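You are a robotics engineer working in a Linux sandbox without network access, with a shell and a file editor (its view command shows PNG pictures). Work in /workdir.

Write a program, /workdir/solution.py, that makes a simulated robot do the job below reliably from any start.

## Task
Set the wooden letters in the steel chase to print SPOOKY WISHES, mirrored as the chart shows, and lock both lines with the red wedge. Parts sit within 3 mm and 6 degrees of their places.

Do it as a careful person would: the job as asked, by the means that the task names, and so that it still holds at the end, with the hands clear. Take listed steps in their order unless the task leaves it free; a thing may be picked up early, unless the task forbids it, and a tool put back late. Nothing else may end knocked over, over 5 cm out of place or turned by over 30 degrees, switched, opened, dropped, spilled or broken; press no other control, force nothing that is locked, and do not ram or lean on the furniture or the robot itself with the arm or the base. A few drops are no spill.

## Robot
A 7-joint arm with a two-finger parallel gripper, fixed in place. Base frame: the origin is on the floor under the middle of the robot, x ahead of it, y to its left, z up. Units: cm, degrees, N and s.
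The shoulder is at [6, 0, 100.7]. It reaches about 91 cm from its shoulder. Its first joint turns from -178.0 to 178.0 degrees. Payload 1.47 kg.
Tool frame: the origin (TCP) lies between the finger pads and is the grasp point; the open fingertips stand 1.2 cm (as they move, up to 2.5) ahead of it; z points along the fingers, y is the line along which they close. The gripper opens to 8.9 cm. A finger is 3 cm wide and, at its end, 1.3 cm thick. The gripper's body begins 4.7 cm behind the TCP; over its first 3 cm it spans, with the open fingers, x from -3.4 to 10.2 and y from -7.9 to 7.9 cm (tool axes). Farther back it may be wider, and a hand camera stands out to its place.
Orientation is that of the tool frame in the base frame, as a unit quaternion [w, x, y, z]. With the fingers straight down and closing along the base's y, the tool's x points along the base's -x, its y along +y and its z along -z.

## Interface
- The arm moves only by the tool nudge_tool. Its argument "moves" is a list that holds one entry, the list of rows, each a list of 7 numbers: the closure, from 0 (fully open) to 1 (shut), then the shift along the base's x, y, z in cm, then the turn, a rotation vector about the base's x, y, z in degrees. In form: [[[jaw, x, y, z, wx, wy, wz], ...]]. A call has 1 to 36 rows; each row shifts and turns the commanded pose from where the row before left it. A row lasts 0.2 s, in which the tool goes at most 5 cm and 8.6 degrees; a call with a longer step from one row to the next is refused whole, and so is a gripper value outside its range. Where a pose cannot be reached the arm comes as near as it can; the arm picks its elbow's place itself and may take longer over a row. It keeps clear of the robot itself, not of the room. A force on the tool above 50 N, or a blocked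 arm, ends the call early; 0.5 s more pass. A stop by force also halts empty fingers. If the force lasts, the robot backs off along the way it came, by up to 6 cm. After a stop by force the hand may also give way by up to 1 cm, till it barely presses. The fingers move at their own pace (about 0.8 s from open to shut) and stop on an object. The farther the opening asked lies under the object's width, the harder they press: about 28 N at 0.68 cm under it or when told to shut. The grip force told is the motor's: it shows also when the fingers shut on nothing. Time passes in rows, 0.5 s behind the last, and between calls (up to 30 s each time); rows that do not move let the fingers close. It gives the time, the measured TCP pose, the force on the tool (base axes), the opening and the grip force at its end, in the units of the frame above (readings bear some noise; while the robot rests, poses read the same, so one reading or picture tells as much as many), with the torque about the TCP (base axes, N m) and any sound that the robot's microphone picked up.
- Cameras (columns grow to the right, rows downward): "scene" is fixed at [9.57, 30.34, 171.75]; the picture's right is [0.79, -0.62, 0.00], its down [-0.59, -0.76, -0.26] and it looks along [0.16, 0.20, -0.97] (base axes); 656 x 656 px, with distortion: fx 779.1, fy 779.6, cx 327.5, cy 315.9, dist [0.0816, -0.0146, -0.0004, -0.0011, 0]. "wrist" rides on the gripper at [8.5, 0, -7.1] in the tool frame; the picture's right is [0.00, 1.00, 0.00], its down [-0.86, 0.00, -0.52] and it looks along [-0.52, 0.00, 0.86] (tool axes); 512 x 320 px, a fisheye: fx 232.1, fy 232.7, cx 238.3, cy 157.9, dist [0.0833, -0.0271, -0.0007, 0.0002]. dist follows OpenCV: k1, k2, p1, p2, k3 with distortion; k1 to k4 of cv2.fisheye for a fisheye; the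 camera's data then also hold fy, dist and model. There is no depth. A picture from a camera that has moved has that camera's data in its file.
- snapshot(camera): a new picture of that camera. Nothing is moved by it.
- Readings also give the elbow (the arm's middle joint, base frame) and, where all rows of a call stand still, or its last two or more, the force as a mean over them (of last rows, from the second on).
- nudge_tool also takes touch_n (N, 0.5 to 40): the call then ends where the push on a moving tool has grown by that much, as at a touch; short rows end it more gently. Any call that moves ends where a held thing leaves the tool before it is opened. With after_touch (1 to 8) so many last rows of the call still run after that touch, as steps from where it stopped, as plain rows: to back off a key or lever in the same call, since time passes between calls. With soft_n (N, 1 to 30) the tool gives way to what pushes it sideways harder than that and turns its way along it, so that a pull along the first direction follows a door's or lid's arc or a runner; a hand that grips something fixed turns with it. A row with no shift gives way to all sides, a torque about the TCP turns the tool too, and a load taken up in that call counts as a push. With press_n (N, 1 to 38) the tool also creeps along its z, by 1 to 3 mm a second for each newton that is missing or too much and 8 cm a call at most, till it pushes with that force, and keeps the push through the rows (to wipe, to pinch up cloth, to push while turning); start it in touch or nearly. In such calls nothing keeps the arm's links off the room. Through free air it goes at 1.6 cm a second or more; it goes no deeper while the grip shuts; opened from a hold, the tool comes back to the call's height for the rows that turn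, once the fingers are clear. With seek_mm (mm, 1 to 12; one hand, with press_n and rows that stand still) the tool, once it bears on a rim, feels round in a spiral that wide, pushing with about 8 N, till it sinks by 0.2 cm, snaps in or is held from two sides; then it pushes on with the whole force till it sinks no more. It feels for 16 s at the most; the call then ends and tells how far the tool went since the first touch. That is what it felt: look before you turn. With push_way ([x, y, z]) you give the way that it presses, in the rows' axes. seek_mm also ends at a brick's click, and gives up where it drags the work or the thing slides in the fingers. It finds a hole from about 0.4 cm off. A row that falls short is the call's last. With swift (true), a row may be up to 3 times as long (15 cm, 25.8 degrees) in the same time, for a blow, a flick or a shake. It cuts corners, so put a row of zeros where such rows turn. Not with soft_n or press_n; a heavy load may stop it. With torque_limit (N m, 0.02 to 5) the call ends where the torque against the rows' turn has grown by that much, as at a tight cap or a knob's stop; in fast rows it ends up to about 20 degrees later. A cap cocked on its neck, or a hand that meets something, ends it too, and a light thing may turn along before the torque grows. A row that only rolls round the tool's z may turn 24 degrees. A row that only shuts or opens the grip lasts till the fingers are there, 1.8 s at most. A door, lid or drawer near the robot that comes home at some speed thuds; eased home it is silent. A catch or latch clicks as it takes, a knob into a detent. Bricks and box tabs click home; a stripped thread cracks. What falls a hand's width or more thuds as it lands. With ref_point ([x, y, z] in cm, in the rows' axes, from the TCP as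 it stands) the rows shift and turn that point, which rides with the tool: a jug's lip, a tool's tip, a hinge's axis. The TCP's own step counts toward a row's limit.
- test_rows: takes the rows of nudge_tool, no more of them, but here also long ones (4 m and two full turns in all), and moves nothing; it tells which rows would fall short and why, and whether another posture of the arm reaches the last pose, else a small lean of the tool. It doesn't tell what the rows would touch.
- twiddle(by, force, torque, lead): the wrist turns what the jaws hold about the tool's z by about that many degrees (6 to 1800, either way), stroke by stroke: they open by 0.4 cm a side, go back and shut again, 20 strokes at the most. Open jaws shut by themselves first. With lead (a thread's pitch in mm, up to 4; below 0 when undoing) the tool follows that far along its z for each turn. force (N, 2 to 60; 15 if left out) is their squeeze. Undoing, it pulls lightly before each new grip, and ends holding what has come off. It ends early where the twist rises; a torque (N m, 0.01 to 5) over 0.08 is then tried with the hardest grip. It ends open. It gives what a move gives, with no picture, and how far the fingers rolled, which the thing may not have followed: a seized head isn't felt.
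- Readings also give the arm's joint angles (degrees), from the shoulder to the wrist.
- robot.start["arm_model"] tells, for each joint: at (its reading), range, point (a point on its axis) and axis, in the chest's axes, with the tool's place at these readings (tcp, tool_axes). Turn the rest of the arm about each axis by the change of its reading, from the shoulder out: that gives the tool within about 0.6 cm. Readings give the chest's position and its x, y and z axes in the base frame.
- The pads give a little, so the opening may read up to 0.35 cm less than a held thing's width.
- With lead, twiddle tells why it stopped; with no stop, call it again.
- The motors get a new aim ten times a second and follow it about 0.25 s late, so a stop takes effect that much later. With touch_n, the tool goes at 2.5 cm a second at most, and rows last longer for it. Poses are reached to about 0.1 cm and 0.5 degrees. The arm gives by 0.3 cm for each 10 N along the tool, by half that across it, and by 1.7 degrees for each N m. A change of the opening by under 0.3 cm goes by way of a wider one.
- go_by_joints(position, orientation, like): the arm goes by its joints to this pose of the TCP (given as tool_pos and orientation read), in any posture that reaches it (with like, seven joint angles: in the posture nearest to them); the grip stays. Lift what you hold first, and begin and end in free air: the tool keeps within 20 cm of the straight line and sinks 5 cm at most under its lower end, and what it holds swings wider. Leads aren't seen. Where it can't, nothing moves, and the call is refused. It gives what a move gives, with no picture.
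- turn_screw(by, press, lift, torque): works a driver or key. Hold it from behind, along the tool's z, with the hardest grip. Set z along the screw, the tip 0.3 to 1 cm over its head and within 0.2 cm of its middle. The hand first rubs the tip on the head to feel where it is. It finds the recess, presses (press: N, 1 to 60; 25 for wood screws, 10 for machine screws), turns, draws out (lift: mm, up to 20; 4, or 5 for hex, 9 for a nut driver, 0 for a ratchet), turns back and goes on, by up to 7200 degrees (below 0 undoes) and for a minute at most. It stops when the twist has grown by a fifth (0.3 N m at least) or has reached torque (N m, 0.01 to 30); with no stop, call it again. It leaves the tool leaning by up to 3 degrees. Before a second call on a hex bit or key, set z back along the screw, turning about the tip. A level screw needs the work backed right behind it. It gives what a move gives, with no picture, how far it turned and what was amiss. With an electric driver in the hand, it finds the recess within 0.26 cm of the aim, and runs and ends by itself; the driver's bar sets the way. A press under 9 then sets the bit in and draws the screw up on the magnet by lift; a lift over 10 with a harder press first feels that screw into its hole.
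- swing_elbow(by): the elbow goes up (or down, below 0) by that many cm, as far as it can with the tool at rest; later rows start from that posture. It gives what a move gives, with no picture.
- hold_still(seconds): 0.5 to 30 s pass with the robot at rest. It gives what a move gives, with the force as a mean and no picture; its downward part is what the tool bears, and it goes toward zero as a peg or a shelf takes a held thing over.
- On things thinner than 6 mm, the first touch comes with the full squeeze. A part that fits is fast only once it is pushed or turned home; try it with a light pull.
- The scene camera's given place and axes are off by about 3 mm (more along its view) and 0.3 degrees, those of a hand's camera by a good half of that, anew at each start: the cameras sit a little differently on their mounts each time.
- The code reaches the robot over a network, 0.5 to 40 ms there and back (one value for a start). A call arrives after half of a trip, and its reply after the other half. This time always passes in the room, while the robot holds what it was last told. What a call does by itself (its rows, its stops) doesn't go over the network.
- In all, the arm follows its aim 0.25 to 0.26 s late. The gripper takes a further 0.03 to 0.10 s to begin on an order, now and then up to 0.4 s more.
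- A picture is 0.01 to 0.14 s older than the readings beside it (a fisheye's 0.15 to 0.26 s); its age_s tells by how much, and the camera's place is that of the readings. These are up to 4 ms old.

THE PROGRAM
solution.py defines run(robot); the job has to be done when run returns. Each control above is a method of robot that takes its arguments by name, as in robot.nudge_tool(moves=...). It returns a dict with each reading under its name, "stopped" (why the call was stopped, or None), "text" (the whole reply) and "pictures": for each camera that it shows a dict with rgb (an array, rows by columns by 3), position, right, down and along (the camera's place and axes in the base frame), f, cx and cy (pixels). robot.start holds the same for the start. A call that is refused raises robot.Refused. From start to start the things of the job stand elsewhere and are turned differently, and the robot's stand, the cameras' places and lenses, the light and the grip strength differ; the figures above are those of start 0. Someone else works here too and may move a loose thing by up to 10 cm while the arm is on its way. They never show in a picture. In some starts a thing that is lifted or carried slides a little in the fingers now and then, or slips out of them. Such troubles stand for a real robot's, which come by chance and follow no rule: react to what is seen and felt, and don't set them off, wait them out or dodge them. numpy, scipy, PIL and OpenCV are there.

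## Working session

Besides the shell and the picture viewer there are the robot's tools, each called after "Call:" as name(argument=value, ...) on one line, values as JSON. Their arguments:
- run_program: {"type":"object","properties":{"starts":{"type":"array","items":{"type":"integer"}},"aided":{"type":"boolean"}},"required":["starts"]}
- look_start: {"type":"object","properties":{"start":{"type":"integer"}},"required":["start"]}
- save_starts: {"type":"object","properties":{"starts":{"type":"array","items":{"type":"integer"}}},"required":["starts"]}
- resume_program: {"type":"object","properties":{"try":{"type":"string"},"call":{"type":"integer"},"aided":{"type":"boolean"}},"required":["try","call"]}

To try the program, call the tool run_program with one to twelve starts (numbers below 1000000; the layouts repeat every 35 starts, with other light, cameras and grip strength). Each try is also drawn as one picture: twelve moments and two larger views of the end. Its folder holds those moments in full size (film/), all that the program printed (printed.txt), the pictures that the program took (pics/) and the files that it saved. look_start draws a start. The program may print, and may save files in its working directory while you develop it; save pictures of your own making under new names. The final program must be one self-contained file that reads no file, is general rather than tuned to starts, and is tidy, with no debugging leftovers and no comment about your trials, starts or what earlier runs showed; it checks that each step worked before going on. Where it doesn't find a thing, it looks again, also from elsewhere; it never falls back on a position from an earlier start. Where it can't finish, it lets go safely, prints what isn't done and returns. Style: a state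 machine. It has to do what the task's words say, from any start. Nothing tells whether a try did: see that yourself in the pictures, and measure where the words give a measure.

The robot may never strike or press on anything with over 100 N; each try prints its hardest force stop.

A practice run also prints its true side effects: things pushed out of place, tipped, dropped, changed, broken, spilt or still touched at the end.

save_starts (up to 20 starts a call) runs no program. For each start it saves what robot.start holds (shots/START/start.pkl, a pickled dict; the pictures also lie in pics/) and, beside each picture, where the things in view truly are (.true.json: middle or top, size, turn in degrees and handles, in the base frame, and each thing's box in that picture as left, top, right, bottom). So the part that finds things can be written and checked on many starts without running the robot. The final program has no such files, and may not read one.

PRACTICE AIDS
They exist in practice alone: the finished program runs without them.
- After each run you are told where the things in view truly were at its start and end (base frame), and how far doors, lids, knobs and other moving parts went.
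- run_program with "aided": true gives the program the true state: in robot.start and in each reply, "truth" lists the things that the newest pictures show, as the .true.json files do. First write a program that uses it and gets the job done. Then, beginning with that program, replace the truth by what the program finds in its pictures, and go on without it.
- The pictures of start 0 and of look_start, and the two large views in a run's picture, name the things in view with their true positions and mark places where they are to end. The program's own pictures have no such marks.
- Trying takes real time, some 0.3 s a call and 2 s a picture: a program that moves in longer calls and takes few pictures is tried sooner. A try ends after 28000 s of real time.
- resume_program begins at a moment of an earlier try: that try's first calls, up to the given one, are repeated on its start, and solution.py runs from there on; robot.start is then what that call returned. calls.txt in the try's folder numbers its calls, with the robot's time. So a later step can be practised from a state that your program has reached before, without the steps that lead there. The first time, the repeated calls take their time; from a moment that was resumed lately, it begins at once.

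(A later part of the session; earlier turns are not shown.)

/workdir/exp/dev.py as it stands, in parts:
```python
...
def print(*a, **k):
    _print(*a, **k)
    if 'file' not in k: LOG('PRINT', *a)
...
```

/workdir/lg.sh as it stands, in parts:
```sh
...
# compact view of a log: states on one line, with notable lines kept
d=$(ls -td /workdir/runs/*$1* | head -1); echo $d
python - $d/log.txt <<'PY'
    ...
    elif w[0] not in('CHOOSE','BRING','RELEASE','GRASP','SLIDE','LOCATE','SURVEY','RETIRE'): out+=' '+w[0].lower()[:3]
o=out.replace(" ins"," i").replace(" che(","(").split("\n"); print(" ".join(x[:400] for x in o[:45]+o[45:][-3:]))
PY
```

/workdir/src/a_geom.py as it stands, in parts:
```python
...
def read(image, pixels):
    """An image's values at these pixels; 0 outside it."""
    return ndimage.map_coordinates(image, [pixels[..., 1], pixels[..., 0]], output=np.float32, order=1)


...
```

```bash
cd /workdir; rm -rf runs/*/pics; for s in 5 15 2 7; do ./lg.sh 019_start$s; done
```

```text
/workdir/runs/019_start5
[wedge] sea[wedge 0.80 err 0.1 t0/0] #33 S [0.93S f0.009]|0 <<#47 DROP [5.77 2.1  7.01] yaw ->> <<#47 bring: x>> rec sea[S 0.79 err 0.3 t176/90] #64 S [0.94S f0.009]|0 i(0.03) #84 P  <<#89 approach: P is not where it was seen>> rec #90 P [0.88P]|20 <<#104 DROP [2.89 2.3  7.15] yaw ->> <<#104 bring: x>> rec #105 P [0.00S f0.000] <<#110 approach: P is not where it was seen>> rec sea[P 0.76 err 0.1 t90/90] #131 P |90>mat set #148 P |60>mat set #165 P [0.97P]|10 i(0.15) #185 O [0.93O]|30 i(0.01) #205 O [0.87O]|60 i(0.06) #225 K [0.95K]x0 i(1.76) clo(0.67) clo(0.46) clo(0.29) #286 Y [0.97Y]|20>mat set #303 Y [0.96Y]|0>mat set #319 Y [0.96Y]|0>mat set #331 Y [0.97Y]|0>mat set #343 Y [0.96Y]|0>mat set #355 Y [0.97Y]|0>mat set #367 Y [0.96Y]|0>mat set #379 Y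 [0.96Y]|0>mat set #391 Y [0.96Y]|0>mat set #403 Y [0.96Y]|0>mat set #415 Y [0.96Y]|0>mat set #427 Y [0.96Y]|0>mat set #439 Y [0.96Y]|0>mat set #451 Y [0.96Y]|0>mat set #463 Y [0.96Y]|0>mat set #475 Y [0.96Y]|0>mat set #487 Y [0.96Y]|0>mat set #499 Y [0.96Y]|0>mat set #511 Y [0.96Y]|0>mat set #523 Y [0.96Y]|0>mat set #535 Y [0.96Y]|0>mat set #547 Y [0.96Y]|0>mat set <<#557 set_down: Y met something on its way down>> rec sea {#565 1189s n9  [19.15  0.25 15.27]  stopped in row 6: the held thing left the tool; the co} <<#565 search: the arm was stopped on its way>> rec sea[Y 0.67 err 0.1 t0/0] #581 Y [0.91Y]x0>mat set #598 Y [0.96Y]x0>mat set #612 Y [0.97Y]x0>mat set #624 Y [0.96Y]x0>mat set #636 Y [0.96Y]x0>mat set #648 Y [0.97Y]x0>mat set #660 Y [0.97Y]x0>mat set #672 Y [0.97Y]x0>mat set #684 Y [0.96Y]x0>mat set #696 Y [0.97Y]x0>mat set #708 Y [0.97Y]x0>mat set #1524 Y [0.97Y]x0>mat set #1536 Y [0.97Y]x0>mat set #1548 Y [0.97Y]x0>mat <<#1552 Not finished. Set so far: SPOOK / -; the wedge is not in.>> <<#1552 time 3537 calls 1552 views 153>>
/workdir/runs/019_start15
[wedge] sea[wedge 0.78 err 0.1 t0/0] #33 S [0.92S f0.007]x0 #38 S [0.92S f0.012]x0 i(0.01) #59 P [0.97P]x0 i(2.01) clo(-0.03) #90 O [0.89O]x20 i(2.23) clo(-0.00) #124 O [0.91O]x0 {#137 235s n15  [18.41 -2.37  8.01]  stopped in row 11: the held thing left the tool; the c} <<#137 bring: row 1 steps farther than a row can; nothing moved>> rec sea #142 O [0.93O]x0 <<#156 DROP [11.64  3.82  9.48] ya>> <<#156 bring: x>> rec sea[O 0.74 err 0.2 t180/90] #173 O |120>mat #178 O |170>mat #183 O |170>mat set #201 O |120>mat set #218 O |90>mat set #234 O |90>mat set #246 O |90>mat set #262 O |90>mat set #274 O |90>mat set #286 O |90>mat set #298 O |90>mat set #310 O |90>mat set #322 O |90>mat set #334 O |90>mat set #346 O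 |90>mat set #358 O |90>mat set #370 O |90>mat set #382 O |90>mat set #394 O |90>mat set #406 O |90>mat set #418 O |90>mat set #430 O |90>mat set #442 O |90>mat set #454 O |90>mat set #466 O |90>mat set #478 O |90>mat set #490 O |90>mat set #502 O |90>mat set #514 O |90>mat set #526 O |90>mat set #538 O |90>mat set #550 O |90>mat set <<#560 set_down: O met something on its way down>> rec put set <<#566 set_down: O met something on its way down>> rec put set <<#572 set_down: O met something on its way down>> rec put set <<#578 set_down: O met something on its way down>> rec put set <<#584 set_down: O met something on its way down>> rec put set <<#590 set_down: O met something on its way down>> rec put set <<#
/workdir/runs/019_start2
[wedge] sea[wedge 0.76 err 0.0 t0/0] #33 S  <<#38 approach: S is not where it was seen>> rec #39 S [0.89S f0.008]x0 <<#53 DROP [6.16 2.12 6.96] yaw ->> <<#53 bring: x>> rec sea[S 0.80 err 0.2 t180/180] #70 S |120>mat #75 S |120>mat set #93 S |90>mat set #109 S |90>mat set #121 S |90>mat set #133 S |90>mat set #145 S |90>mat set #157 S |90>mat set #169 S |90>mat set #181 S |90>mat set #193 S |90>mat set #205 S |90>mat set #217 S |90>mat set #229 S |90>mat set #241 S |90>mat set #253 S |90>mat set #265 S |90>mat set #277 S |90>mat set #289 S |90>mat set #301 S |90>mat set #313 S |90>mat set #325 S |90>mat set #337 S |90>mat set #349 S |90>mat set #361 S |90>mat set #373 S |90>mat set #385 S |90>mat set #397 S |90>mat set #409 S |90>mat set #421 S |90>mat set #433 S |90>mat set #445 S |90>mat set #457 S |90>mat set #469 S |90>mat set #481 S |90>mat set #493 S |90>mat set #505 S |90>mat set #517 S |90>mat set #529 S |90>mat set #541 S |90>mat set #552 S |90>mat set #564 S |90>mat set #1434 S |90>mat set #1446 S |90>mat set #1458 S |90>mat set <<#1471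 Not finished. Set so far: - / -; the wedge is not in.>> <<#1471 time 3553 calls 1471 views 134>>
/workdir/runs/019_start7
[wedge] sea[wedge 0.77 err 0.1 t0/0] #33 S [0.91S f0.004]|0 <<#47 DROP [15.97 -0.46  6.87] ya>> <<#47 bring: x>> rec sea[S 0.69 err 0.2 t90/90] #64 S  <<#70 approach: S is not where it was seen>> rec sea[S] sea[S 0.70 err 0.1 t90/90] #139 S x30>mat set #157 S [0.94S f0.013]|0 i(-0.00) #177 P [0.97P]|0 <<#191 DROP [3.34 2.51 6.81] yaw 1>> <<#191 bring: x>> rec sea[P 0.44 err 0.1 t0/0] #208 P [0.94P]|0 <<#222 DROP [3.31 2.5  7.24] yaw ->> <<#222 bring: x>> rec sea[P 0.44 err 0.1 t0/0] #239 P [0.95P]|0 <<#253 DROP [3.29 2.4  7.25] yaw ->> <<#253 bring: x>> rec sea[P 0.46 err 0.1 t0/0] #270 P [0.95P]|0 i*(0.09) #291 O [0.90O]|0 i(0.17) #311 O [0.82O]|0 i(0.09) #331 K [0.94K]|0 i(0.04) #351 Y [0.97Y]|0 <<#365 DROP [-5.13  2.27  7.04] ya>> <<#365 bring: x>> rec sea[Y 0.88 err 0.1 t151/90] #386 Y x150>mat set #404 Y x90>mat set #421 Y x90>mat set #435 Y x90>mat set #450 Y x90>mat set #462 Y x90>mat set #474 Y x90>mat set #486 Y x90>mat set #498 Y x90>mat set #510 Y x90>mat set #522 Y x90>mat set #534 Y x90>mat set #546 Y x90>mat set #558 Y x90>mat set #570 Y x90>mat set #582 Y x90>mat set #594 Y x90>mat set #606 Y x90>mat set #618 Y x90>mat set #630 Y x90>mat set #642 Y x90>mat set #654 Y x90>mat set #666 Y x90>mat set #678 Y x90>mat set #690 Y x90>mat set #702 Y x90>mat set #714 Y x90>mat set #726 Y x90>mat set #738 Y x90>mat set #750 Y x90>mat set #762 Y x90>mat set #774 Y x90>mat set #1424 E [0.95E]|0 i(0.15) #1444 S [0.94S f0.013]|0 i(0.06) #1468 wedge |0 i(-0.04) <<#1493 SPOOKY WISHES is set and locked.>> <<#1493 time 3078 calls 1493 views 173>>
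```

```bash
cd /workdir && python - <<'E'
s=open('lg.sh').read()
i=s.index('o=out.replace(')
s=s[:i]+'''o=out.replace(" ins"," i").replace(" che(","(").split("\\n"); res=[]; key=lambda x:re.sub(r'[\\d.#]','',x)
for x in o:
    if len(res)>1 and key(x)==key(res[-1]) and '>mat' in x: continue
    res.append(x)
t=" ".join(x[:330] for x in res); t=re.sub(r' <<#\\d+ bring: x>> rec','',t); t=re.sub(r' yaw[^>]*>>','>>',t)
t=re.sub(r'#\\d+ (\\w) \\[(0\\.8[5-9]|0\\.9\\d)\\1( f0.0(0[4-9]|[1-9]\\d))?\\](\\|-?\\d+) i(\\*?)\\(-?0\\.[012]\\d\\)',r'\\1\\5\\6',t)
t=t.replace('stopped in row','row').replace('the held thing left the tool','SLIP').replace('the arm was stopped on its way','stopped').replace('SPOOKY WISHES is set and locked.','DONE')
print(t[:1500]+(' ... '+t[-250:] if len(t)>1500 else ''))
PY
'''
s=s.replace('; echo $d','; echo -n "$(basename $d): "')
open('lg.sh','w').write(s)
E
awk '/#93 /,/#122 /' runs/019_start2/log.txt | grep "plan\|test" | cut -c1-200; awk '/#240 /,/#287 /' runs/019_start5/log.txt | grep "n[0-9]* [345] \|slack" | cut -c1-100
```

```text
  plan S [24.03  4.94  0.9 ] yaw -175.4 tilt 90 | G [1.95 0.2  1.07] yaw -0.0 tilt 90.0 op 3.5 | goal [23.93  4.91  0.9 ] yaw -175.4 tilt 90 False cpu 3.7
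  plan S [23.9   4.99  0.9 ] yaw -175.2 tilt 90 | G [1.95 0.2  1.07] yaw -0.0 tilt 90.0 op 3.5 | goal [23.93  4.91  0.9 ] yaw -175.4 tilt 90 False cpu 5.3
  plan S [23.96  4.86  0.9 ] yaw -175.4 tilt 90 | G [1.95 0.2  1.07] yaw -0.0 tilt 90.0 op 3.5 | goal [23.93  4.91  0.9 ] yaw -175.4 tilt 90 False cpu 4.1
  plan S [23.93  4.87  0.9 ] yaw -175.2 tilt 90 | G [1.95 0.2  1.07] yaw -0.0 tilt 90.0 op 3.5 | goal [23.93  4.91  0.9 ] yaw -175.4 tilt 90 False cpu 5.9
  plan S [23.95  4.97  0.9 ] yaw -175.4 tilt 90 | G [1.95 0.2  1.07] yaw -0.0 tilt 90.0 op 3.5 | goal [23.93  4.91  0.9 ] yaw -175.4 tilt 90 False cpu 4.0
    #241 481s n14 3 [-3.88  2.42  5.14] yaw 89.9 tilt 180 F [ 0.  2. -1.] op 2.23 J [  20   63 -131]
    #243 500s n4 4 [-3.75  2.47  4.55] yaw 89.6 tilt 180 F [ 0. -0.  0.] op 2.23 J [  21   62 -130] 
  slack 1.76
    #251 509s n8 4 [-6.86  2.19  4.4 ] yaw 90.0 tilt 180 F [0. 1. 0.] op 0.01 J [  21   67 -129]  
    #252 513s n19 5 [-4.19  2.08  4.42] yaw 90.1 tilt 180 F [-4.  1.  0.] op 0.01 J [  22   62 -130]
  slack 0.67
    #265 532s n9 4 [-5.79  2.6   4.3 ] yaw 90.0 tilt 180 F [ 0. -0.  1.] op 0.0 J [  23   66 -129]  
    #266 535s n12 5 [-4.16  2.45  4.41] yaw 89.9 tilt 180 F [-3. -1.  2.] op 0.0 J [  22   63 -130] 
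  slack 0.46
    #279 552s n8 4 [-5.46  2.41  4.31] yaw 90.1 tilt 180 F [-0.  0.  1.] op 0.0 J [  24   65 -129]  
    #280 555s n10 5 [-4.31  2.51  4.49] yaw 90.1 tilt 180 F [-3. -0.  1.] op 0.0 J [  21   63 -130] 
  slack 0.29
    #295 585s n9 5 [10.35  8.49  3.65] yaw -23.7 tilt 160 F [-0. -0.  1.] op 4.16 J [ 12  28 -54]  
    #301 596s n15 4 [16.14  4.71  3.65] yaw -65.8 tilt 160 F [-1. -0.  1.] op 2.8 J [ -8  13 -10] st
    #312 616s n9 5 [16.06  4.62  3.36] yaw -66.6 tilt 180 F [-1. -1. -0.] op 4.19 J [-10  46  -4]  
    #317 625s n15 4 [16.13  4.53  3.38] yaw -65.9 tilt 180 F [-0. -0.  0.] op 2.79 J [-9 46 -5] stop
    #324 645s n9 5 [16.27  4.53  3.31] yaw -66.0 tilt 180 F [-0.  0.  0.] op 4.2 J [-9 46 -4]  
    #329 654s n15 4 [16.15  4.51  3.3 ] yaw -65.9 tilt 180 F [ 0. -0. -1.] op 2.78 J [-8 46 -4]  
    #336 674s n9 5 [16.23  4.36  3.33] yaw -65.8 tilt 180 F [ 0. -0. -0.] op 4.2 J [-9 46 -5]  
    #341 683s n15 4 [16.17  4.51  3.22] yaw -65.9 tilt 180 F [-1. -0.  1.] op 2.79 J [-9 46 -4]  
    #348 701s n9 5 [16.2   4.61  3.35] yaw -66.3 tilt 180 F [-1.  0. -1.] op 4.2 J [-8 46 -4]  
    #353 711s n15 4 [16.35  4.54  3.43] yaw -65.9 tilt 180 F [ 0. -0.  2.] op 2.76 J [-8 46 -4]  
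    #360 728s n9 5 [16.29  4.51  3.31] yaw -65.9 tilt 180 F [-0. -0. -0.] op 4.22 J [-8 46 -4]  
    #365 737s n15 4 [16.18  4.5   3.42] yaw -65.9 tilt 180 F [ 0. -1.  1.] op 2.8 J [-8 46 -4]  
    #372 754s n9 5 [16.15  4.37  3.25] yaw -66.3 tilt 180 F [1. 0. 0.] op 4.17 J [-9 46 -4]  
    #377 763s n15 4 [16.35  4.46  3.34] yaw -65.9 tilt 180 F [-0. -0.  1.] op 2.8 J [-9 46 -4] stopp
    #384 781s n9 5 [16.27  4.47  3.02] yaw -66.3 tilt 180 F [ 0. -0.  0.] op 4.19 J [-8 45 -4]  
    #389 790s n15 4 [16.09  4.39  3.17] yaw -66.0 tilt 180 F [-0. -1.  1.] op 2.78 J [-7 46 -4] stop
    #396 808s n9 5 [16.14  4.64  3.23] yaw -66.4 tilt 180 F [-1. -1.  0.] op 4.18 J [-7 46 -3]  
    #401 817s n15 4 [16.24  4.63  3.16] yaw -66.0 tilt 180 F [ 0. -1.  3.] op 2.81 J [-6 46 -3]  
    #408 834s n9 5 [16.11  4.63  3.25] yaw -66.5 tilt 180 F [-0.  0.  0.] op 4.2 J [-6 46 -2]  
    #413 843s n15 4 [16.16  4.56  3.28] yaw -66.0 tilt 180 F [ 0. -1.  3.] op 2.8 J [-7 46 -3]  
    #420 862s n9 5 [16.12  4.73  3.27] yaw -66.0 tilt 180 F [ 0. -0.  0.] op 4.2 J [-6 46 -3]  
    #425 871s n15 4 [16.22  4.61  3.3 ] yaw -66.0 tilt 180 F [ 0. -0.  1.] op 2.8 J [-6 46 -3]  
    #432 890s n9 5 [16.18  4.56  3.26] yaw -66.4 tilt 180 F [ 0. -0.  0.] op 4.19 J [-7 46 -3]  
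    #437 899s n15 4 [16.25  4.57  3.22] yaw -66.0 tilt 180 F [-0. -0. -0.] op 2.77 J [-6 46 -3]  
    #444 918s n9 5 [16.13  4.56  3.29] yaw -66.0 tilt 180 F [ 0.  0. -1.] op 4.21 J [-6 46 -3]  
    #449 927s n15 4 [16.19  4.62  3.21] yaw -66.0 tilt 180 F [ 1. -1.  3.] op 2.82 J [-7 46 -4]  
    #456 946s n9 5 [16.16  4.66  3.3 ] yaw -65.5 tilt 180 F [ 0. -1. -0.] op 4.22 J [-6 46 -4]  
    #461 956s n15 4 [16.21  4.37  3.24] yaw -65.9 tilt 180 F [-0. -1.  1.] op 2.77 J [-6 46 -3]  
    #468 974s n9 5 [16.18  4.62  3.37] yaw -65.5 tilt 180 F [ 0. -0. -0.] op 4.22 J [-7 46 -4]  
    #473 983s n15 4 [16.2   4.61  3.45] yaw -66.0 tilt 179 F [1. 0. 3.] op 2.79 J [-7 45 -3]  
    #480 1002s n9 5 [16.07  4.56  3.29] yaw -66.5 tilt 180 F [ 0. -0.  0.] op 4.2 J [-6 46 -3]  
    #485 1011s n15 4 [16.15  4.5   3.15] yaw -65.5 tilt 180 F [ 0. -1. -1.] op 2.79 J [-6 46 -3] sto
    #492 1030s n9 5 [16.03  4.46  3.14] yaw -65.5 tilt 180 F [-1. -0. -0.] op 4.21 J [-5 45 -3]  
    #497 1040s n15 4 [16.11  4.36  3.06] yaw -66.0 tilt 180 F [-1.  0.  1.] op 2.8 J [-4 45 -2]  
    #504 1059s n9 5 [16.39  4.41  3.  ] yaw -66.5 tilt 180 F [ 1.  0. -0.] op 4.19 J [-4 45 -2]  
    #509 1068s n15 4 [16.25  4.44  3.14] yaw -66.1 tilt 180 F [1. 0. 1.] op 2.82 J [-6 45 -3]  
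    #516 1087s n9 5 [16.18  4.32  3.01] yaw -66.6 tilt 180 F [-1. -0. -1.] op 4.2 J [-5 45 -2]  
    #521 1096s n15 4 [16.06  4.48  3.1 ] yaw -65.8 tilt 180 F [0. 0. 0.] op 2.8 J [-5 45 -2]  
    #528 1115s n9 5 [16.13  4.56  3.12] yaw -65.7 tilt 180 F [-0. -0. -0.] op 4.2 J [-4 45 -2]  
    #533 1124s n15 4 [16.27  4.44  3.18] yaw -65.7 tilt 180 F [-0.  1.  1.] op 2.8 J [-5 45 -3]  
    #540 1143s n9 5 [16.25  4.61  3.04] yaw -65.8 tilt 180 F [-0.  0.  1.] op 4.18 J [-5 45 -3]  
    #545 1152s n15 4 [16.19  4.46  3.28] yaw -65.8 tilt 180 F [1. 1. 2.] op 2.79 J [-4 45 -2]  
    #552 1170s n9 5 [16.09  4.46  3.14] yaw -65.6 tilt 180 F [-0. -1. -0.] op 4.22 J [-5 46 -3]  
    #557 1179s n15 4 [16.23  4.47  4.58] yaw -65.6 tilt 180 F [ 0. -0. -0.] op 2.39 J [-5 48 -2] sto
    #590 1248s n9 5 [30.31 -1.9   3.28] yaw -98.6 tilt 180 F [-0.  1.  1.] op 3.43 J [-9 35 17]  
    #596 1258s n15 4 [29.84 -4.45  3.22] yaw -76.8 tilt 180 F [0. 1. 1.] op 2.07 J [-5 33 -2] stoppe
    #605 1277s n9 5 [29.56 -4.25  3.33] yaw -76.6 tilt 180 F [-0. -0.  0.] op 3.44 J [-4 33 -1]  
    #610 1286s n15 4 [29.65 -4.24  3.32] yaw -76.6 tilt 180 F [-0. -0.  0.] op 2.02 J [-4 33 -1] sto
    #617 1305s n9 5 [29.72 -4.25  3.23] yaw -76.1 tilt 180 F [ 0. -1. -1.] op 3.42 J [-3 33 -2]  
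    #622 1315s n15 4 [29.61 -4.14  3.25] yaw -76.6 tilt 180 F [0. 0. 1.] op 2.05 J [-3 33 -1] stoppe
    #629 1334s n9 5 [29.66 -4.19  3.33] yaw -77.1 tilt 180 F [-0. -0.  1.] op 3.42 J [-2 33  0]  
    #634 1344s n15 4 [29.44 -4.12  3.31] yaw -76.6 tilt 180 F [ 0. -1.  2.] op 2.04 J [-2 33 -1] sto
    #641 1363s n9 5 [29.52 -4.1   3.24] yaw -76.2 tilt 180 F [ 0. -0.  0.] op 3.42 J [-1 33 -1]  
    #646 1372s n15 4 [29.49 -4.18  3.23] yaw -76.6 tilt 180 F [-1.  0. -0.] op 2.0 J [-1 33  0]  
    #653 1391s n9 5 [29.59 -4.09  3.15] yaw -76.6 tilt 180 F [-0.  1.  1.] op 3.41 J [ 0 33  0]  
    #658 1400s n15 4 [29.5  -4.19  3.21] yaw -76.6 tilt 180 F [ 0.  1. -0.] op 2.03 J [ 0 33  0]  
    #665 1419s n9 5 [29.47 -4.23  3.15] yaw -76.1 tilt 180 F [ 0. -0. -0.] op 3.46 J [ 1 33  0]  
    #670 1429s n15 4 [29.51 -4.21  3.39] yaw -76.6 tilt 180 F [ 0. -0.  1.] op 2.06 J [-1 34  0] sto
    #677 1448s n9 5 [29.51 -4.    3.18] yaw -76.7 tilt 180 F [ 0. -0. -1.] op 3.42 J [-1 34 -1]  
    #682 1457s n15 4 [29.55 -4.21  3.23] yaw -76.7 tilt 180 F [ 0.  1. -0.] op 2.03 J [ 0 34 -1]  
    #689 1474s n9 5 [29.55 -4.19  3.2 ] yaw -76.6 tilt 180 F [ 0. -0.  0.] op 3.45 J [ 0 33  0]  
    #694 1483s n15 4 [29.55 -4.15  3.15] yaw -76.6 tilt 180 F [-1.  0.  2.] op 2.03 J [ 0 33  0]  
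    #701 1500s n9 5 [29.65 -4.33  3.32] yaw -76.6 tilt 180 F [-0.  0. -1.] op 3.47 J [ 1 33  0]  
    #706 1510s n15 4 [29.61 -4.19  3.24] yaw -76.6 tilt 180 F [1. 0. 1.] op 2.01 J [-1 33  0]  
    #713 1528s n9 5 [29.68 -4.16  3.27] yaw -76.6 tilt 180 F [ 0.  0. -0.] op 3.42 J [-1 33  0]  
    #718 1537s n15 4 [29.6  -4.21  3.25] yaw -76.3 tilt 180 F [-0. -1. -0.] op 2.05 J [ 0 33 -1]  
    #725 1554s n9 5 [29.39 -4.09  3.3 ] yaw -76.7 tilt 180 F [-0.  0. -1.] op 3.45 J [ 0 33  0]  
    #730 1564s n15 4 [29.46 -4.23  3.51] yaw -76.7 tilt 180 F [-0. -0.  0.] op 2.03 J [ 1 33  0] sto
    #737 1580s n9 5 [29.47 -4.09  3.22] yaw -76.8 tilt 180 F [-0.  0.  1.] op 3.43 J [ 1 33  1]  
    #742 1590s n15 4 [29.61 -4.15  3.01] yaw -76.3 tilt 180 F [ 0.  0. -1.] op 2.06 J [ 2 33  0]  
    #749 1607s n9 5 [29.47 -4.19  3.19] yaw -76.3 tilt 180 F [ 0. -0. -0.] op 3.45 J [ 2 33  0]  
    #754 1617s n15 4 [29.59 -4.26  3.14] yaw -76.3 tilt 180 F [-0.  1.  1.] op 2.04 J [ 3 33  0]  
    #761 1635s n9 5 [29.65 -4.33  3.33] yaw -76.3 tilt 180 F [-0. -1.  0.] op 3.46 J [ 3 33  1]  
    #766 1644s n15 4 [29.52 -4.2   3.43] yaw -76.8 tilt 180 F [-1.  0. -0.] op 2.04 J [ 4 34  1]  
    #773 1664s n9 5 [29.33 -4.19  3.28] yaw -77.3 tilt 180 F [-1.  0. -1.] op 3.45 J [ 1 34  1]  
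    #778 1673s n15 4 [29.58 -4.31  3.26] yaw -76.8 tilt 180 F [ 0.  0. -0.] op 2.0 J [ 2 33  1] stop
    #785 1693s n9 5 [29.59 -4.34  3.06] yaw -76.2 tilt 180 F [ 1. -0.  0.] op 3.44 J [ 2 33  1]  
    #790 1702s n15 4 [29.64 -4.19  3.12] yaw -76.6 tilt 180 F [ 0. -0. -0.] op 2.02 J [ 2 33  1]  
    #797 1722s n9 5 [29.61 -4.09  3.25] yaw -76.6 tilt 180 F [-0. -0.  0.] op 3.44 J [ 3 33  1]  
    #802 1731s n15 4 [29.54 -4.14  3.24] yaw -76.7 tilt 180 F [-1. -0.  1.] op 2.04 J [ 3 33  1]  
    #809 1750s n9 5 [29.41 -3.97  3.32] yaw -77.2 tilt 180 F [ 0.  0. -1.] op 3.44 J [ 4 34  2]  
    #814 1760s n15 4 [29.59 -4.22  3.32] yaw -76.8 tilt 180 F [ 0. -0.  0.] op 2.02 J [ 4 34  2] sto
    #821 1780s n9 5 [29.34 -4.25  3.31] yaw -76.7 tilt 180 F [-0. -0.  0.] op 3.45 J [ 5 33  2]  
    #826 1790s n15 4 [29.37 -4.22  3.39] yaw -76.3 tilt 180 F [-0.  0. -1.] op 2.02 J [ 5 33  2] sto
    #833 1809s n9 5 [29.35 -4.25  3.12] yaw -76.2 tilt 180 F [ 0. -0.  1.] op 3.47 J [ 6 33  2]  
    #838 1818s n15 4 [29.57 -4.12  3.24] yaw -76.6 tilt 180 F [ 0. -1.  2.] op 2.05 J [ 6 34  2]  
    #845 1838s n9 5 [29.74 -4.13  3.28] yaw -76.6 tilt 180 F [-1.  0. -1.] op 3.44 J [ 6 34  2]  
    #850 1848s n15 4 [29.62 -4.16  3.16] yaw -76.6 tilt 180 F [ 0. -1. -0.] op 2.02 J [ 6 34  2] sto
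    #857 1866s n9 5 [29.58 -4.33  3.35] yaw -76.1 tilt 180 F [0. 0. 0.] op 3.45 J [ 7 33  2]  
    #862 1876s n15 4 [29.49 -4.32  3.2 ] yaw -76.6 tilt 180 F [0. 0. 0.] op 2.02 J [ 7 34  3]  
    #869 1895s n9 5 [29.35 -4.19  3.26] yaw -76.6 tilt 180 F [ 0. -0. -0.] op 3.44 J [ 8 34  3]  
    #874 1905s n15 4 [29.63 -4.31  3.28] yaw -76.6 tilt 180 F [ 0.  0. -0.] op 2.04 J [ 8 34  3] sto
    #881 1923s n9 5 [29.53 -4.36  3.23] yaw -76.6 tilt 180 F [1. 0. 1.] op 3.46 J [ 8 33  3]  
    #886 1933s n15 4 [29.59 -4.08  3.26] yaw -76.6 tilt 180 F [ 1. -0. -0.] op 2.04 J [ 8 34  3] sto
    #893 1952s n9 5 [29.66 -4.36  3.12] yaw -76.1 tilt 180 F [ 0.  1. -0.] op 3.44 J [ 9 33  2]  
    #898 1962s n15 4 [29.59 -4.09  3.29] yaw -76.6 tilt 180 F [0. 0. 1.] op 2.03 J [ 9 34  3] stoppe
    #905 1982s n9 5 [29.55 -4.12  3.17] yaw -76.6 tilt 180 F [0. 1. 0.] op 3.46 J [ 9 33  4]  
    #910 1991s n15 4 [29.54 -4.06  3.17] yaw -76.6 tilt 180 F [-1.  1.  1.] op 2.04 J [10 33  4]  
    #917 2012s n9 5 [29.52 -4.31  3.07] yaw -76.6 tilt 180 F [ 0. -0.  0.] op 3.44 J [10 33  4]  
    #922 2021s n15 4 [29.53 -4.14  3.08] yaw -76.6 tilt 179 F [ 1. -0.  0.] op 2.04 J [10 33  4]  
    #929 2040s n9 5 [29.43 -4.34  3.2 ] yaw -76.6 tilt 180 F [ 0. -1. -0.] op 3.46 J [10 33  4]  
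    #934 2050s n15 4 [29.52 -4.33  3.26] yaw -76.6 tilt 180 F [-0. -0.  0.] op 2.05 J [11 34  4] sto
    #941 2071s n9 5 [29.44 -4.03  3.23] yaw -76.6 tilt 180 F [0. 0. 0.] op 3.45 J [11 33  4]  
    #946 2080s n15 4 [29.61 -4.1   3.26] yaw -76.6 tilt 180 F [0. 0. 1.] op 2.04 J [11 33  4] stoppe
    #953 2099s n9 5 [29.6  -4.14  3.28] yaw -76.6 tilt 179 F [-0. -0.  0.] op 3.44 J [12 34  4]  
    #958 2109s n15 4 [29.56 -4.24  3.34] yaw -76.7 tilt 180 F [-0. -1. -1.] op 2.03 J [12 33  4] sto
    #965 2128s n9 5 [29.62 -4.24  3.36] yaw -75.6 tilt 180 F [ 0.  1. -0.] op 3.47 J [12 34  4]  
    #970 2138s n15 4 [29.64 -4.18  3.14] yaw -76.4 tilt 180 F [-1. -0. -0.] op 2.04 J [12 34  5]  
    #977 2157s n9 5 [29.5  -4.    3.19] yaw -76.5 tilt 180 F [-0. -0.  1.] op 3.43 J [13 34  5]  
    #982 2167s n15 4 [29.58 -4.29  3.28] yaw -76.6 tilt 180 F [ 0. -0.  0.] op 2.04 J [13 34  5] sto
    #989 2186s n9 5 [29.62 -4.39  2.97] yaw -76.1 tilt 180 F [0. 0. 1.] op 3.44 J [13 33  5]  
    #994 2196s n15 4 [29.52 -4.04  3.23] yaw -76.4 tilt 180 F [ 0. -1.  1.] op 2.03 J [13 33  5]  
    #1001 2213s n9 5 [29.45 -4.24  3.15] yaw -76.0 tilt 180 F [0. 1. 1.] op 3.45 J [14 33  5]  
    #1006 2222s n15 4 [29.61 -4.1   3.17] yaw -76.5 tilt 180 F [-1. -0.  0.] op 2.05 J [14 33  5]  
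    #1013 2240s n9 5 [29.54 -3.97  3.22] yaw -76.9 tilt 180 F [-0.  1.  0.] op 3.45 J [14 33  6]  
    #1018 2250s n15 4 [29.49 -4.22  3.21] yaw -76.6 tilt 180 F [ 0. -0. -0.] op 2.05 J [14 33  5] st
    #1025 2269s n9 5 [29.43 -4.14  3.37] yaw -76.6 tilt 180 F [-0.  0. -0.] op 3.46 J [15 34  6]  
    #1030 2279s n15 4 [29.55 -4.18  3.25] yaw -76.4 tilt 180 F [0. 0. 0.] op 2.04 J [15 34  5] stopp
    #1037 2299s n9 5 [29.49 -4.14  3.16] yaw -76.7 tilt 180 F [ 1.  0. -0.] op 3.41 J [15 34  6]  
    #1042 2308s n15 4 [29.5  -4.17  3.23] yaw -76.7 tilt 180 F [0. 0. 0.] op 2.03 J [15 34  6] stopp
    #1049 2328s n9 5 [29.64 -4.41  3.14] yaw -76.8 tilt 180 F [ 0. -1.  0.] op 3.46 J [15 34  6]  
    #1054 2337s n15 4 [29.52 -4.2   3.12] yaw -76.8 tilt 180 F [ 1. -1.  2.] op 2.06 J [16 34  6]  
    #1061 2356s n9 5 [29.43 -3.99  3.38] yaw -76.6 tilt 180 F [0. 1. 1.] op 3.43 J [16 34  6]  
    #1066 2366s n15 4 [29.53 -4.17  3.34] yaw -76.6 tilt 180 F [-0. -0.  1.] op 2.05 J [16 33  6] st
    #1073 2386s n9 5 [29.61 -4.22  3.33] yaw -76.1 tilt 180 F [0. 0. 0.] op 3.45 J [16 34  6]  
    #1078 2395s n15 4 [29.53 -4.12  3.27] yaw -76.4 tilt 180 F [ 1. -1.  4.] op 2.04 J [16 34  6]  
    #1085 2415s n9 5 [29.64 -4.22  3.31] yaw -76.0 tilt 180 F [0. 0. 0.] op 3.43 J [17 34  6]  
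    #1090 2424s n15 4 [29.65 -4.05  3.36] yaw -76.6 tilt 180 F [ 0. -0.  1.] op 2.05 J [17 34  7] st
    #1097 2445s n9 5 [29.46 -3.89  3.21] yaw -77.1 tilt 180 F [-1.  0. -1.] op 3.4 J [17 34  7]  
    #1102 2455s n15 4 [29.56 -4.33  3.04] yaw -76.6 tilt 180 F [ 0.  0. -1.] op 2.02 J [17 33  7]  
    #1109 2476s n9 5 [29.39 -4.3   3.24] yaw -77.1 tilt 180 F [-0.  1.  0.] op 3.44 J [17 33  7]  
    #1114 2485s n15 4 [29.51 -4.15  3.16] yaw -76.7 tilt 180 F [1. 0. 1.] op 2.01 J [18 33  7]  
    #1121 2505s n9 5 [29.47 -4.49  3.16] yaw -76.2 tilt 180 F [-0. -1. -0.] op 3.47 J [18 33  7]  
    #1126 2515s n15 4 [29.53 -4.23  3.28] yaw -76.7 tilt 180 F [-0.  0. -0.] op 2.05 J [18 34  7]  
    #1133 2536s n9 5 [29.54 -4.14  3.35] yaw -77.1 tilt 180 F [-0.  0. -1.] op 3.44 J [18 34  8]  
    #1138 2545s n15 4 [29.54 -4.1   3.31] yaw -76.6 tilt 180 F [-1. -0.  0.] op 2.04 J [18 34  7] st
    #1145 2566s n9 5 [29.5  -3.87  3.27] yaw -76.7 tilt 180 F [ 0. -0.  1.] op 3.45 J [18 34  7]  
    #1150 2576s n15 4 [29.5  -4.14  3.29] yaw -76.7 tilt 180 F [-1. -1.  2.] op 2.02 J [18 34  7]  
    #1157 2598s n9 5 [29.59 -4.36  3.24] yaw -76.7 tilt 180 F [ 0. -0. -0.] op 3.39 J [19 34  7]  
    #1162 2608s n15 4 [29.52 -4.13  3.18] yaw -76.7 tilt 180 F [-1. -1.  0.] op 2.04 J [19 34  7]  
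    #1169 2629s n9 5 [29.25 -3.95  3.25] yaw -76.4 tilt 180 F [ 1.  0. -1.] op 3.46 J [19 34  7]  
    #1174 2638s n15 4 [29.49 -4.34  3.27] yaw -76.4 tilt 180 F [1. 1. 1.] op 2.06 J [19 34  7] stopp
    #1181 2659s n9 5 [29.51 -4.41  3.1 ] yaw -76.4 tilt 180 F [0. 0. 1.] op 3.46 J [19 34  7]  
    #1186 2669s n15 4 [29.52 -4.31  3.13] yaw -76.4 tilt 180 F [-1. -0.  0.] op 2.02 J [19 34  7]  
    #1193 2689s n9 5 [29.56 -4.21  3.1 ] yaw -76.8 tilt 180 F [ 1. -1.  0.] op 3.42 J [19 34  8]  
    #1198 2699s n15 4 [29.67 -4.13  3.27] yaw -76.5 tilt 180 F [-0.  0.  0.] op 2.03 J [20 34  7] st
    #1205 2718s n9 5 [29.49 -4.12  3.06] yaw -77.1 tilt 180 F [ 0.  0. -1.] op 3.44 J [20 34  8]  
    #1210 2728s n15 4 [29.56 -4.06  3.11] yaw -76.4 tilt 180 F [0. 0. 1.] op 2.04 J [20 34  8] stopp
    #1217 2748s n9 5 [29.52 -4.01  3.14] yaw -76.4 tilt 180 F [ 0. -0. -0.] op 3.43 J [20 34  8]  
    #1222 2758s n15 4 [29.56 -4.3   3.15] yaw -77.1 tilt 180 F [-0. -0. -1.] op 2.03 J [20 34  9]  
    #1229 2778s n9 5 [29.24 -4.45  3.24] yaw -76.8 tilt 180 F [-1.  0.  0.] op 3.43 J [20 34  8]  
    #1234 2788s n15 4 [29.61 -4.2   3.39] yaw -76.8 tilt 180 F [-0. -0. -0.] op 2.02 J [20 34  8]  
    #1241 2809s n9 5 [29.56 -4.23  3.37] yaw -76.8 tilt 180 F [0. 0. 1.] op 3.43 J [20 34  8]  
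    #1246 2819s n15 4 [29.46 -4.21  3.28] yaw -76.4 tilt 180 F [0. 0. 1.] op 2.02 J [21 34  8] stopp
    #1253 2839s n9 5 [29.25 -4.38  3.28] yaw -76.9 tilt 180 F [0. 1. 0.] op 3.46 J [21 34  9]  
    #1258 2848s n15 4 [29.35 -4.18  3.35] yaw -76.3 tilt 180 F [ 0. -0.  0.] op 2.04 J [21 34  8] st
    #1265 2868s n9 5 [29.48 -4.08  3.32] yaw -76.1 tilt 180 F [-0.  0. -0.] op 3.46 J [21 34  8]  
    #1270 2878s n15 4 [29.56 -4.12  3.24] yaw -76.4 tilt 180 F [ 1. -0.  1.] op 2.06 J [21 34  8]  
    #1277 2898s n9 5 [29.53 -4.13  3.28] yaw -76.4 tilt 180 F [ 0.  0. -1.] op 3.42 J [21 34  8]  
    #1282 2907s n15 4 [29.54 -4.2   3.27] yaw -76.4 tilt 180 F [-0. -0.  1.] op 2.02 J [21 34  8]  
    #1289 2927s n9 5 [29.55 -4.38  3.45] yaw -76.4 tilt 180 F [-0.  1.  0.] op 3.44 J [22 34  8]  
    #1294 2937s n15 4 [29.46 -4.24  3.34] yaw -76.4 tilt 180 F [ 0. -1.  0.] op 2.0 J [22 34  8] sto
    #1301 2956s n9 5 [29.53 -4.13  3.07] yaw -76.9 tilt 180 F [ 0. -0. -0.] op 3.45 J [21 34  9]  
    #1306 2966s n15 4 [29.43 -4.04  3.19] yaw -76.4 tilt 180 F [-2.  0. -1.] op 2.02 J [22 34  8]  
    #1313 2985s n9 5 [29.48 -4.04  3.26] yaw -76.4 tilt 180 F [ 1. -1.  0.] op 3.43 J [22 34  8]  
    #1318 2994s n15 4 [29.59 -4.06  3.28] yaw -76.4 tilt 180 F [-1.  0.  0.] op 2.03 J [22 34  8] st
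    #1325 3013s n9 5 [29.54 -4.28  3.12] yaw -75.9 tilt 180 F [ 1. -1.  0.] op 3.44 J [22 34  8]  
    #1330 3023s n15 4 [29.58 -4.16  3.11] yaw -76.6 tilt 180 F [-0.  0.  0.] op 2.05 J [22 34  9] st
    #1337 3043s n9 5 [29.56 -4.39  3.19] yaw -76.7 tilt 180 F [0. 0. 1.] op 3.45 J [22 34  8]  
    #1342 3052s n15 4 [29.64 -4.16  3.24] yaw -76.6 tilt 180 F [ 0. -0. -0.] op 2.04 J [22 34  9] st
    #1349 3071s n9 5 [29.61 -4.04  3.23] yaw -76.6 tilt 180 F [-1. -0. -0.] op 3.45 J [22 34  9]  
    #1354 3081s n15 4 [29.71 -4.33  3.22] yaw -76.6 tilt 180 F [ 0. -0.  0.] op 2.05 J [22 34  9] st
    #1361 3099s n9 5 [29.56 -4.33  3.17] yaw -76.6 tilt 180 F [ 0. -0. -1.] op 3.43 J [22 34  8]  
    #1366 3109s n15 4 [29.56 -4.19  3.15] yaw -76.6 tilt 180 F [-0.  0. -1.] op 2.05 J [22 34  8]  
    #1373 3126s n9 5 [29.55 -4.31  3.22] yaw -76.2 tilt 180 F [ 0. -0.  0.] op 3.41 J [22 34  8]  
    #1378 3135s n15 4 [29.41 -4.18  3.13] yaw -76.6 tilt 180 F [-1. -0.  0.] op 2.05 J [22 34  9] st
    #1385 3153s n9 5 [29.63 -4.04  3.2 ] yaw -76.6 tilt 180 F [0. 0. 0.] op 3.46 J [22 34  8]  
    #1390 3162s n15 4 [29.56 -4.11  3.25] yaw -76.6 tilt 180 F [-0.  1. -1.] op 2.04 J [22 34  9]  
    #1397 3181s n9 5 [29.76 -4.15  3.25] yaw -77.2 tilt 180 F [ 1. -1.  0.] op 3.44 J [22 34  9]  
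    #1402 3190s n15 4 [29.67 -4.21  3.16] yaw -76.7 tilt 180 F [-0.  0. -0.] op 2.04 J [22 34  9] st
    #1409 3208s n9 5 [29.47 -4.16  3.15] yaw -76.6 tilt 180 F [-0.  1.  0.] op 3.44 J [23 34  9]  
    #1414 3218s n15 4 [29.38 -4.08  3.32] yaw -76.6 tilt 180 F [ 0.  1. -0.] op 2.05 J [23 34  9] st
    #1421 3235s n9 5 [29.51 -4.15  3.06] yaw -76.2 tilt 180 F [ 1. -0. -0.] op 3.43 J [23 34  9]  
    #1426 3244s n15 4 [29.49 -4.26  3.12] yaw -76.2 tilt 180 F [-0. -0. -1.] op 2.03 J [23 34  9]  
    #1433 3263s n9 5 [29.53 -4.44  3.09] yaw -76.7 tilt 180 F [ 1.  0. -1.] op 3.41 J [23 34  9]  
    #1438 3272s n15 4 [29.44 -4.17  3.21] yaw -76.7 tilt 180 F [ 0. -0.  1.] op 2.04 J [23 34  9]  
    #1445 3290s n9 5 [29.56 -4.12  3.27] yaw -76.6 tilt 180 F [-0.  0. -0.] op 3.47 J [23 34  9]  
    #1450 3299s n15 4 [29.67 -4.    3.14] yaw -76.6 tilt 180 F [0. 0. 1.] op 2.04 J [23 34  9]  
    #1457 3317s n9 5 [29.54 -4.12  3.4 ] yaw -76.6 tilt 180 F [-0.  1. -1.] op 3.43 J [23 34  9]  
    #1462 3326s n15 4 [29.65 -4.09  3.33] yaw -76.6 tilt 180 F [-0. -1.  0.] op 2.01 J [23 34  9] st
    #1469 3344s n9 5 [29.45 -4.12  3.23] yaw -76.3 tilt 180 F [-0.  1. -0.] op 3.42 J [23 34  9]  
    #1474 3354s n15 4 [29.55 -4.22  3.22] yaw -76.7 tilt 180 F [-1.  1.  1.] op 2.04 J [23 34  9] st
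    #1481 3372s n9 5 [29.64 -4.46  3.15] yaw -76.7 tilt 180 F [-0.  1.  0.] op 3.44 J [24 34  9]  
    #1486 3382s n15 4 [29.42 -4.36  3.22] yaw -76.2 tilt 180 F [ 0. -0.  0.] op 2.06 J [24 34  9] st
    #1493 3399s n9 5 [29.48 -4.25  3.24] yaw -76.3 tilt 180 F [ 0. -1.  0.] op 3.42 J [24 34  9]  
    #1498 3408s n15 4 [29.54 -4.12  3.37] yaw -76.7 tilt 180 F [ 0.  0. -0.] op 2.06 J [24 34  9]  
    #1505 3427s n9 5 [29.56 -3.97  3.19] yaw -76.7 tilt 180 F [-0.  1.  0.] op 3.43 J [24 34  9]  
    #1510 3437s n15 4 [29.61 -4.14  3.21] yaw -76.7 tilt 180 F [ 0.  1. -0.] op 2.04 J [24 34 10] st
    #1517 3455s n9 5 [29.46 -4.2   3.21] yaw -76.2 tilt 180 F [ 0. -0.  0.] op 3.45 J [24 34  9]  
    #1522 3464s n15 4 [29.52 -4.28  3.24] yaw -76.3 tilt 180 F [-1.  1. -1.] op 2.04 J [24 34  9]  
    #1529 3483s n9 5 [29.55 -4.29  3.22] yaw -76.1 tilt 180 F [-0.  2.  0.] op 3.46 J [24 34  9]  
    #1534 3493s n15 4 [29.49 -4.23  3.34] yaw -76.6 tilt 180 F [-0.  0.  1.] op 2.03 J [24 34  9] st
    #1541 3511s n9 5 [29.69 -3.83  3.1 ] yaw -77.1 tilt 180 F [ 0. -1. -0.] op 3.42 J [24 34 10]  
    #1546 3520s n15 4 [29.58 -4.19  3.16] yaw -76.6 tilt 180 F [-0.  1.  3.] op 2.04 J [24 34  9]  
```

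```bash
cd /workdir && ls && wc -l src/* && cat build.sh && cat lg.sh && cat ed.py
```

```text
__pycache__
a.txt
b.txt
blk0.pkl
build.sh
cam.py
ed.py
exp
f1.py
f2.py
f3.py
f4.py
f5.py
f6.py
final.py
fitgeo.py
fix010.pkl
g2.py
g3.py
gly0.pkl
gridfit.py
held.py
lay.py
lg.sh
lib0.py
m.png
mkglyph.py
mont.py
mount010.pkl
pics
ref0.pkl
runs
shots
solution.py
src
src_015
start0
t.py
t1.py
t10.py
t2.py
t3.py
t4.py
t5.py
t6.py
t7.py
t8.py
t9.py
tp.pkl
tv.py
v
vv.py
world010.pkl
  189 src/a_geom.py
  170 src/b_things.py
  211 src/c_view.py
   66 src/d_find.py
   90 src/d_letters.py
  126 src/d_loose.py
  137 src/e_arm.py
  127 src/f_bench.py
  262 src/f_plan.py
  367 src/g_job.py
 1745 total
#!/bin/bash
cd /workdir
cat src/a_geom.py src/b_things.py src/c_view.py src/d_find.py src/d_letters.py src/d_loose.py src/e_arm.py src/f_bench.py src/f_plan.py src/g_job.py > final.py
if [ "$1" = final ]; then cp final.py solution.py; else cat final.py exp/dev.py "$@" > solution.py; fi
python -m py_compile solution.py && wc -l final.py
#!/bin/bash
# compact view of a log: states on one line, with notable lines kept
d=$(ls -td /workdir/runs/*$1* | head -1); echo -n "$(basename $d): "
python - $d/log.txt <<'PY'
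import sys,re
out='';last=None;call=''
for l in open(sys.argv[1]):
    l=l.rstrip()
    m=re.match(r'\s+#(\d+) (\S+)',l)
    if m:
        call=m.group(1)
        if 'SHORT' in l or 'thud' in l or 'click' in l or 'above' in l or 'blocked' in l or 'left' in l or 'leave' in l: out+=' {'+re.sub(r'yaw.*J \[.*?\]','',l.strip())[:90]+'}'
        elif ' n1  ' in l and ('stopped' in l): out+='*'
        continue
    if l.startswith('PRINT'): out+=' <<#'+call+l[5:]+'>>'; continue
    if l.startswith('  slack'): out+='('+l.split()[1]+')'; continue
    if 'find_held' in l:
        q=[float(x) for x in re.findall(r'-?\d+\.\d*',l)]
        if q[0]<.68 or max(map(abs,q[1:4]))>.33 or max(map(abs,q[4:]))>.01: out+='[%.2f d%.1f,%.1f,%.1f r%.0f]'%(*q[:4],max(map(abs,q[4:])))
        continue
    if 'read_block' in l:
        w=l.split(); out+='['+w[1]+w[2]+(' f'+w[-1] if w[2]=='S' else '')+']'; continue
    if 'find_loose' in l: out+='['+' '.join(l.split('|')[0].split()[1:])+']'; continue
    if l.startswith('  plan'):
        if last=='APPROACH':
            m=re.search(r'G \[.*?\] yaw (\S+) tilt (\S+)',l); out+='%s%d%s'%('x' if abs(abs(float(m.group(1)))-90)<45 else '|',round(float(m.group(2))),'>mat' if 'False' in l else '')
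        continue
    if l.startswith('  loose'): out+=re.sub(r"[ ']|missing|\[\]",'',l[l.index('missing'):]); continue
    if l.startswith(' '): continue
    w=l.split() or ['?']; last=w[0]
    if w[0]=='APPROACH': out+='\n#'+call+' '+(w+[''])[1]+' '
    elif w[0] not in('CHOOSE','BRING','RELEASE','GRASP','SLIDE','LOCATE','SURVEY','RETIRE'): out+=' '+w[0].lower()[:3]
o=out.replace(" ins"," i").replace(" che(","(").split("\n"); res=[]; key=lambda x:re.sub(r'[\d.#]','',x)
for x in o:
    if len(res)>1 and key(x)==key(res[-1]) and '>mat' in x: continue
    res.append(x)
t=" ".join(x[:330] for x in res); t=re.sub(r' <<#\d+ bring: x>> rec','',t); t=re.sub(r' yaw[^>]*>>','>>',t)
t=re.sub(r'#\d+ (\w) \[(0\.8[5-9]|0\.9\d)\1( f0.0(0[4-9]|[1-9]\d))?\](\|-?\d+) i(\*?)\(-?0\.[012]\d\)',r'\1\5\6',t)
t=t.replace('stopped in row','row').replace('the held thing left the tool','SLIP').replace('the arm was stopped on its way','stopped').replace('SPOOKY WISHES is set and locked.','DONE')
print(t[:1500]+(' ... '+t[-250:] if len(t)>1500 else ''))
PY
def sub(path, old, new, count=1):
    p='/workdir/src/'+path if '/' not in path else path
    s=open(p).read()
    assert s.count(old)>=1, (path, old[:60])
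    assert count!=1 or s.count(old)==1, ('many',path, old[:60])
    open(p,'w').write(s.replace(old,new))
def between(path, start, end, new):
    p='/workdir/src/'+path
    s=open(p).read(); i=s.index(start); j=s.index(end,i+1) if end else len(s)
    open(p,'w').write(s[:i]+new+s[j:])
```

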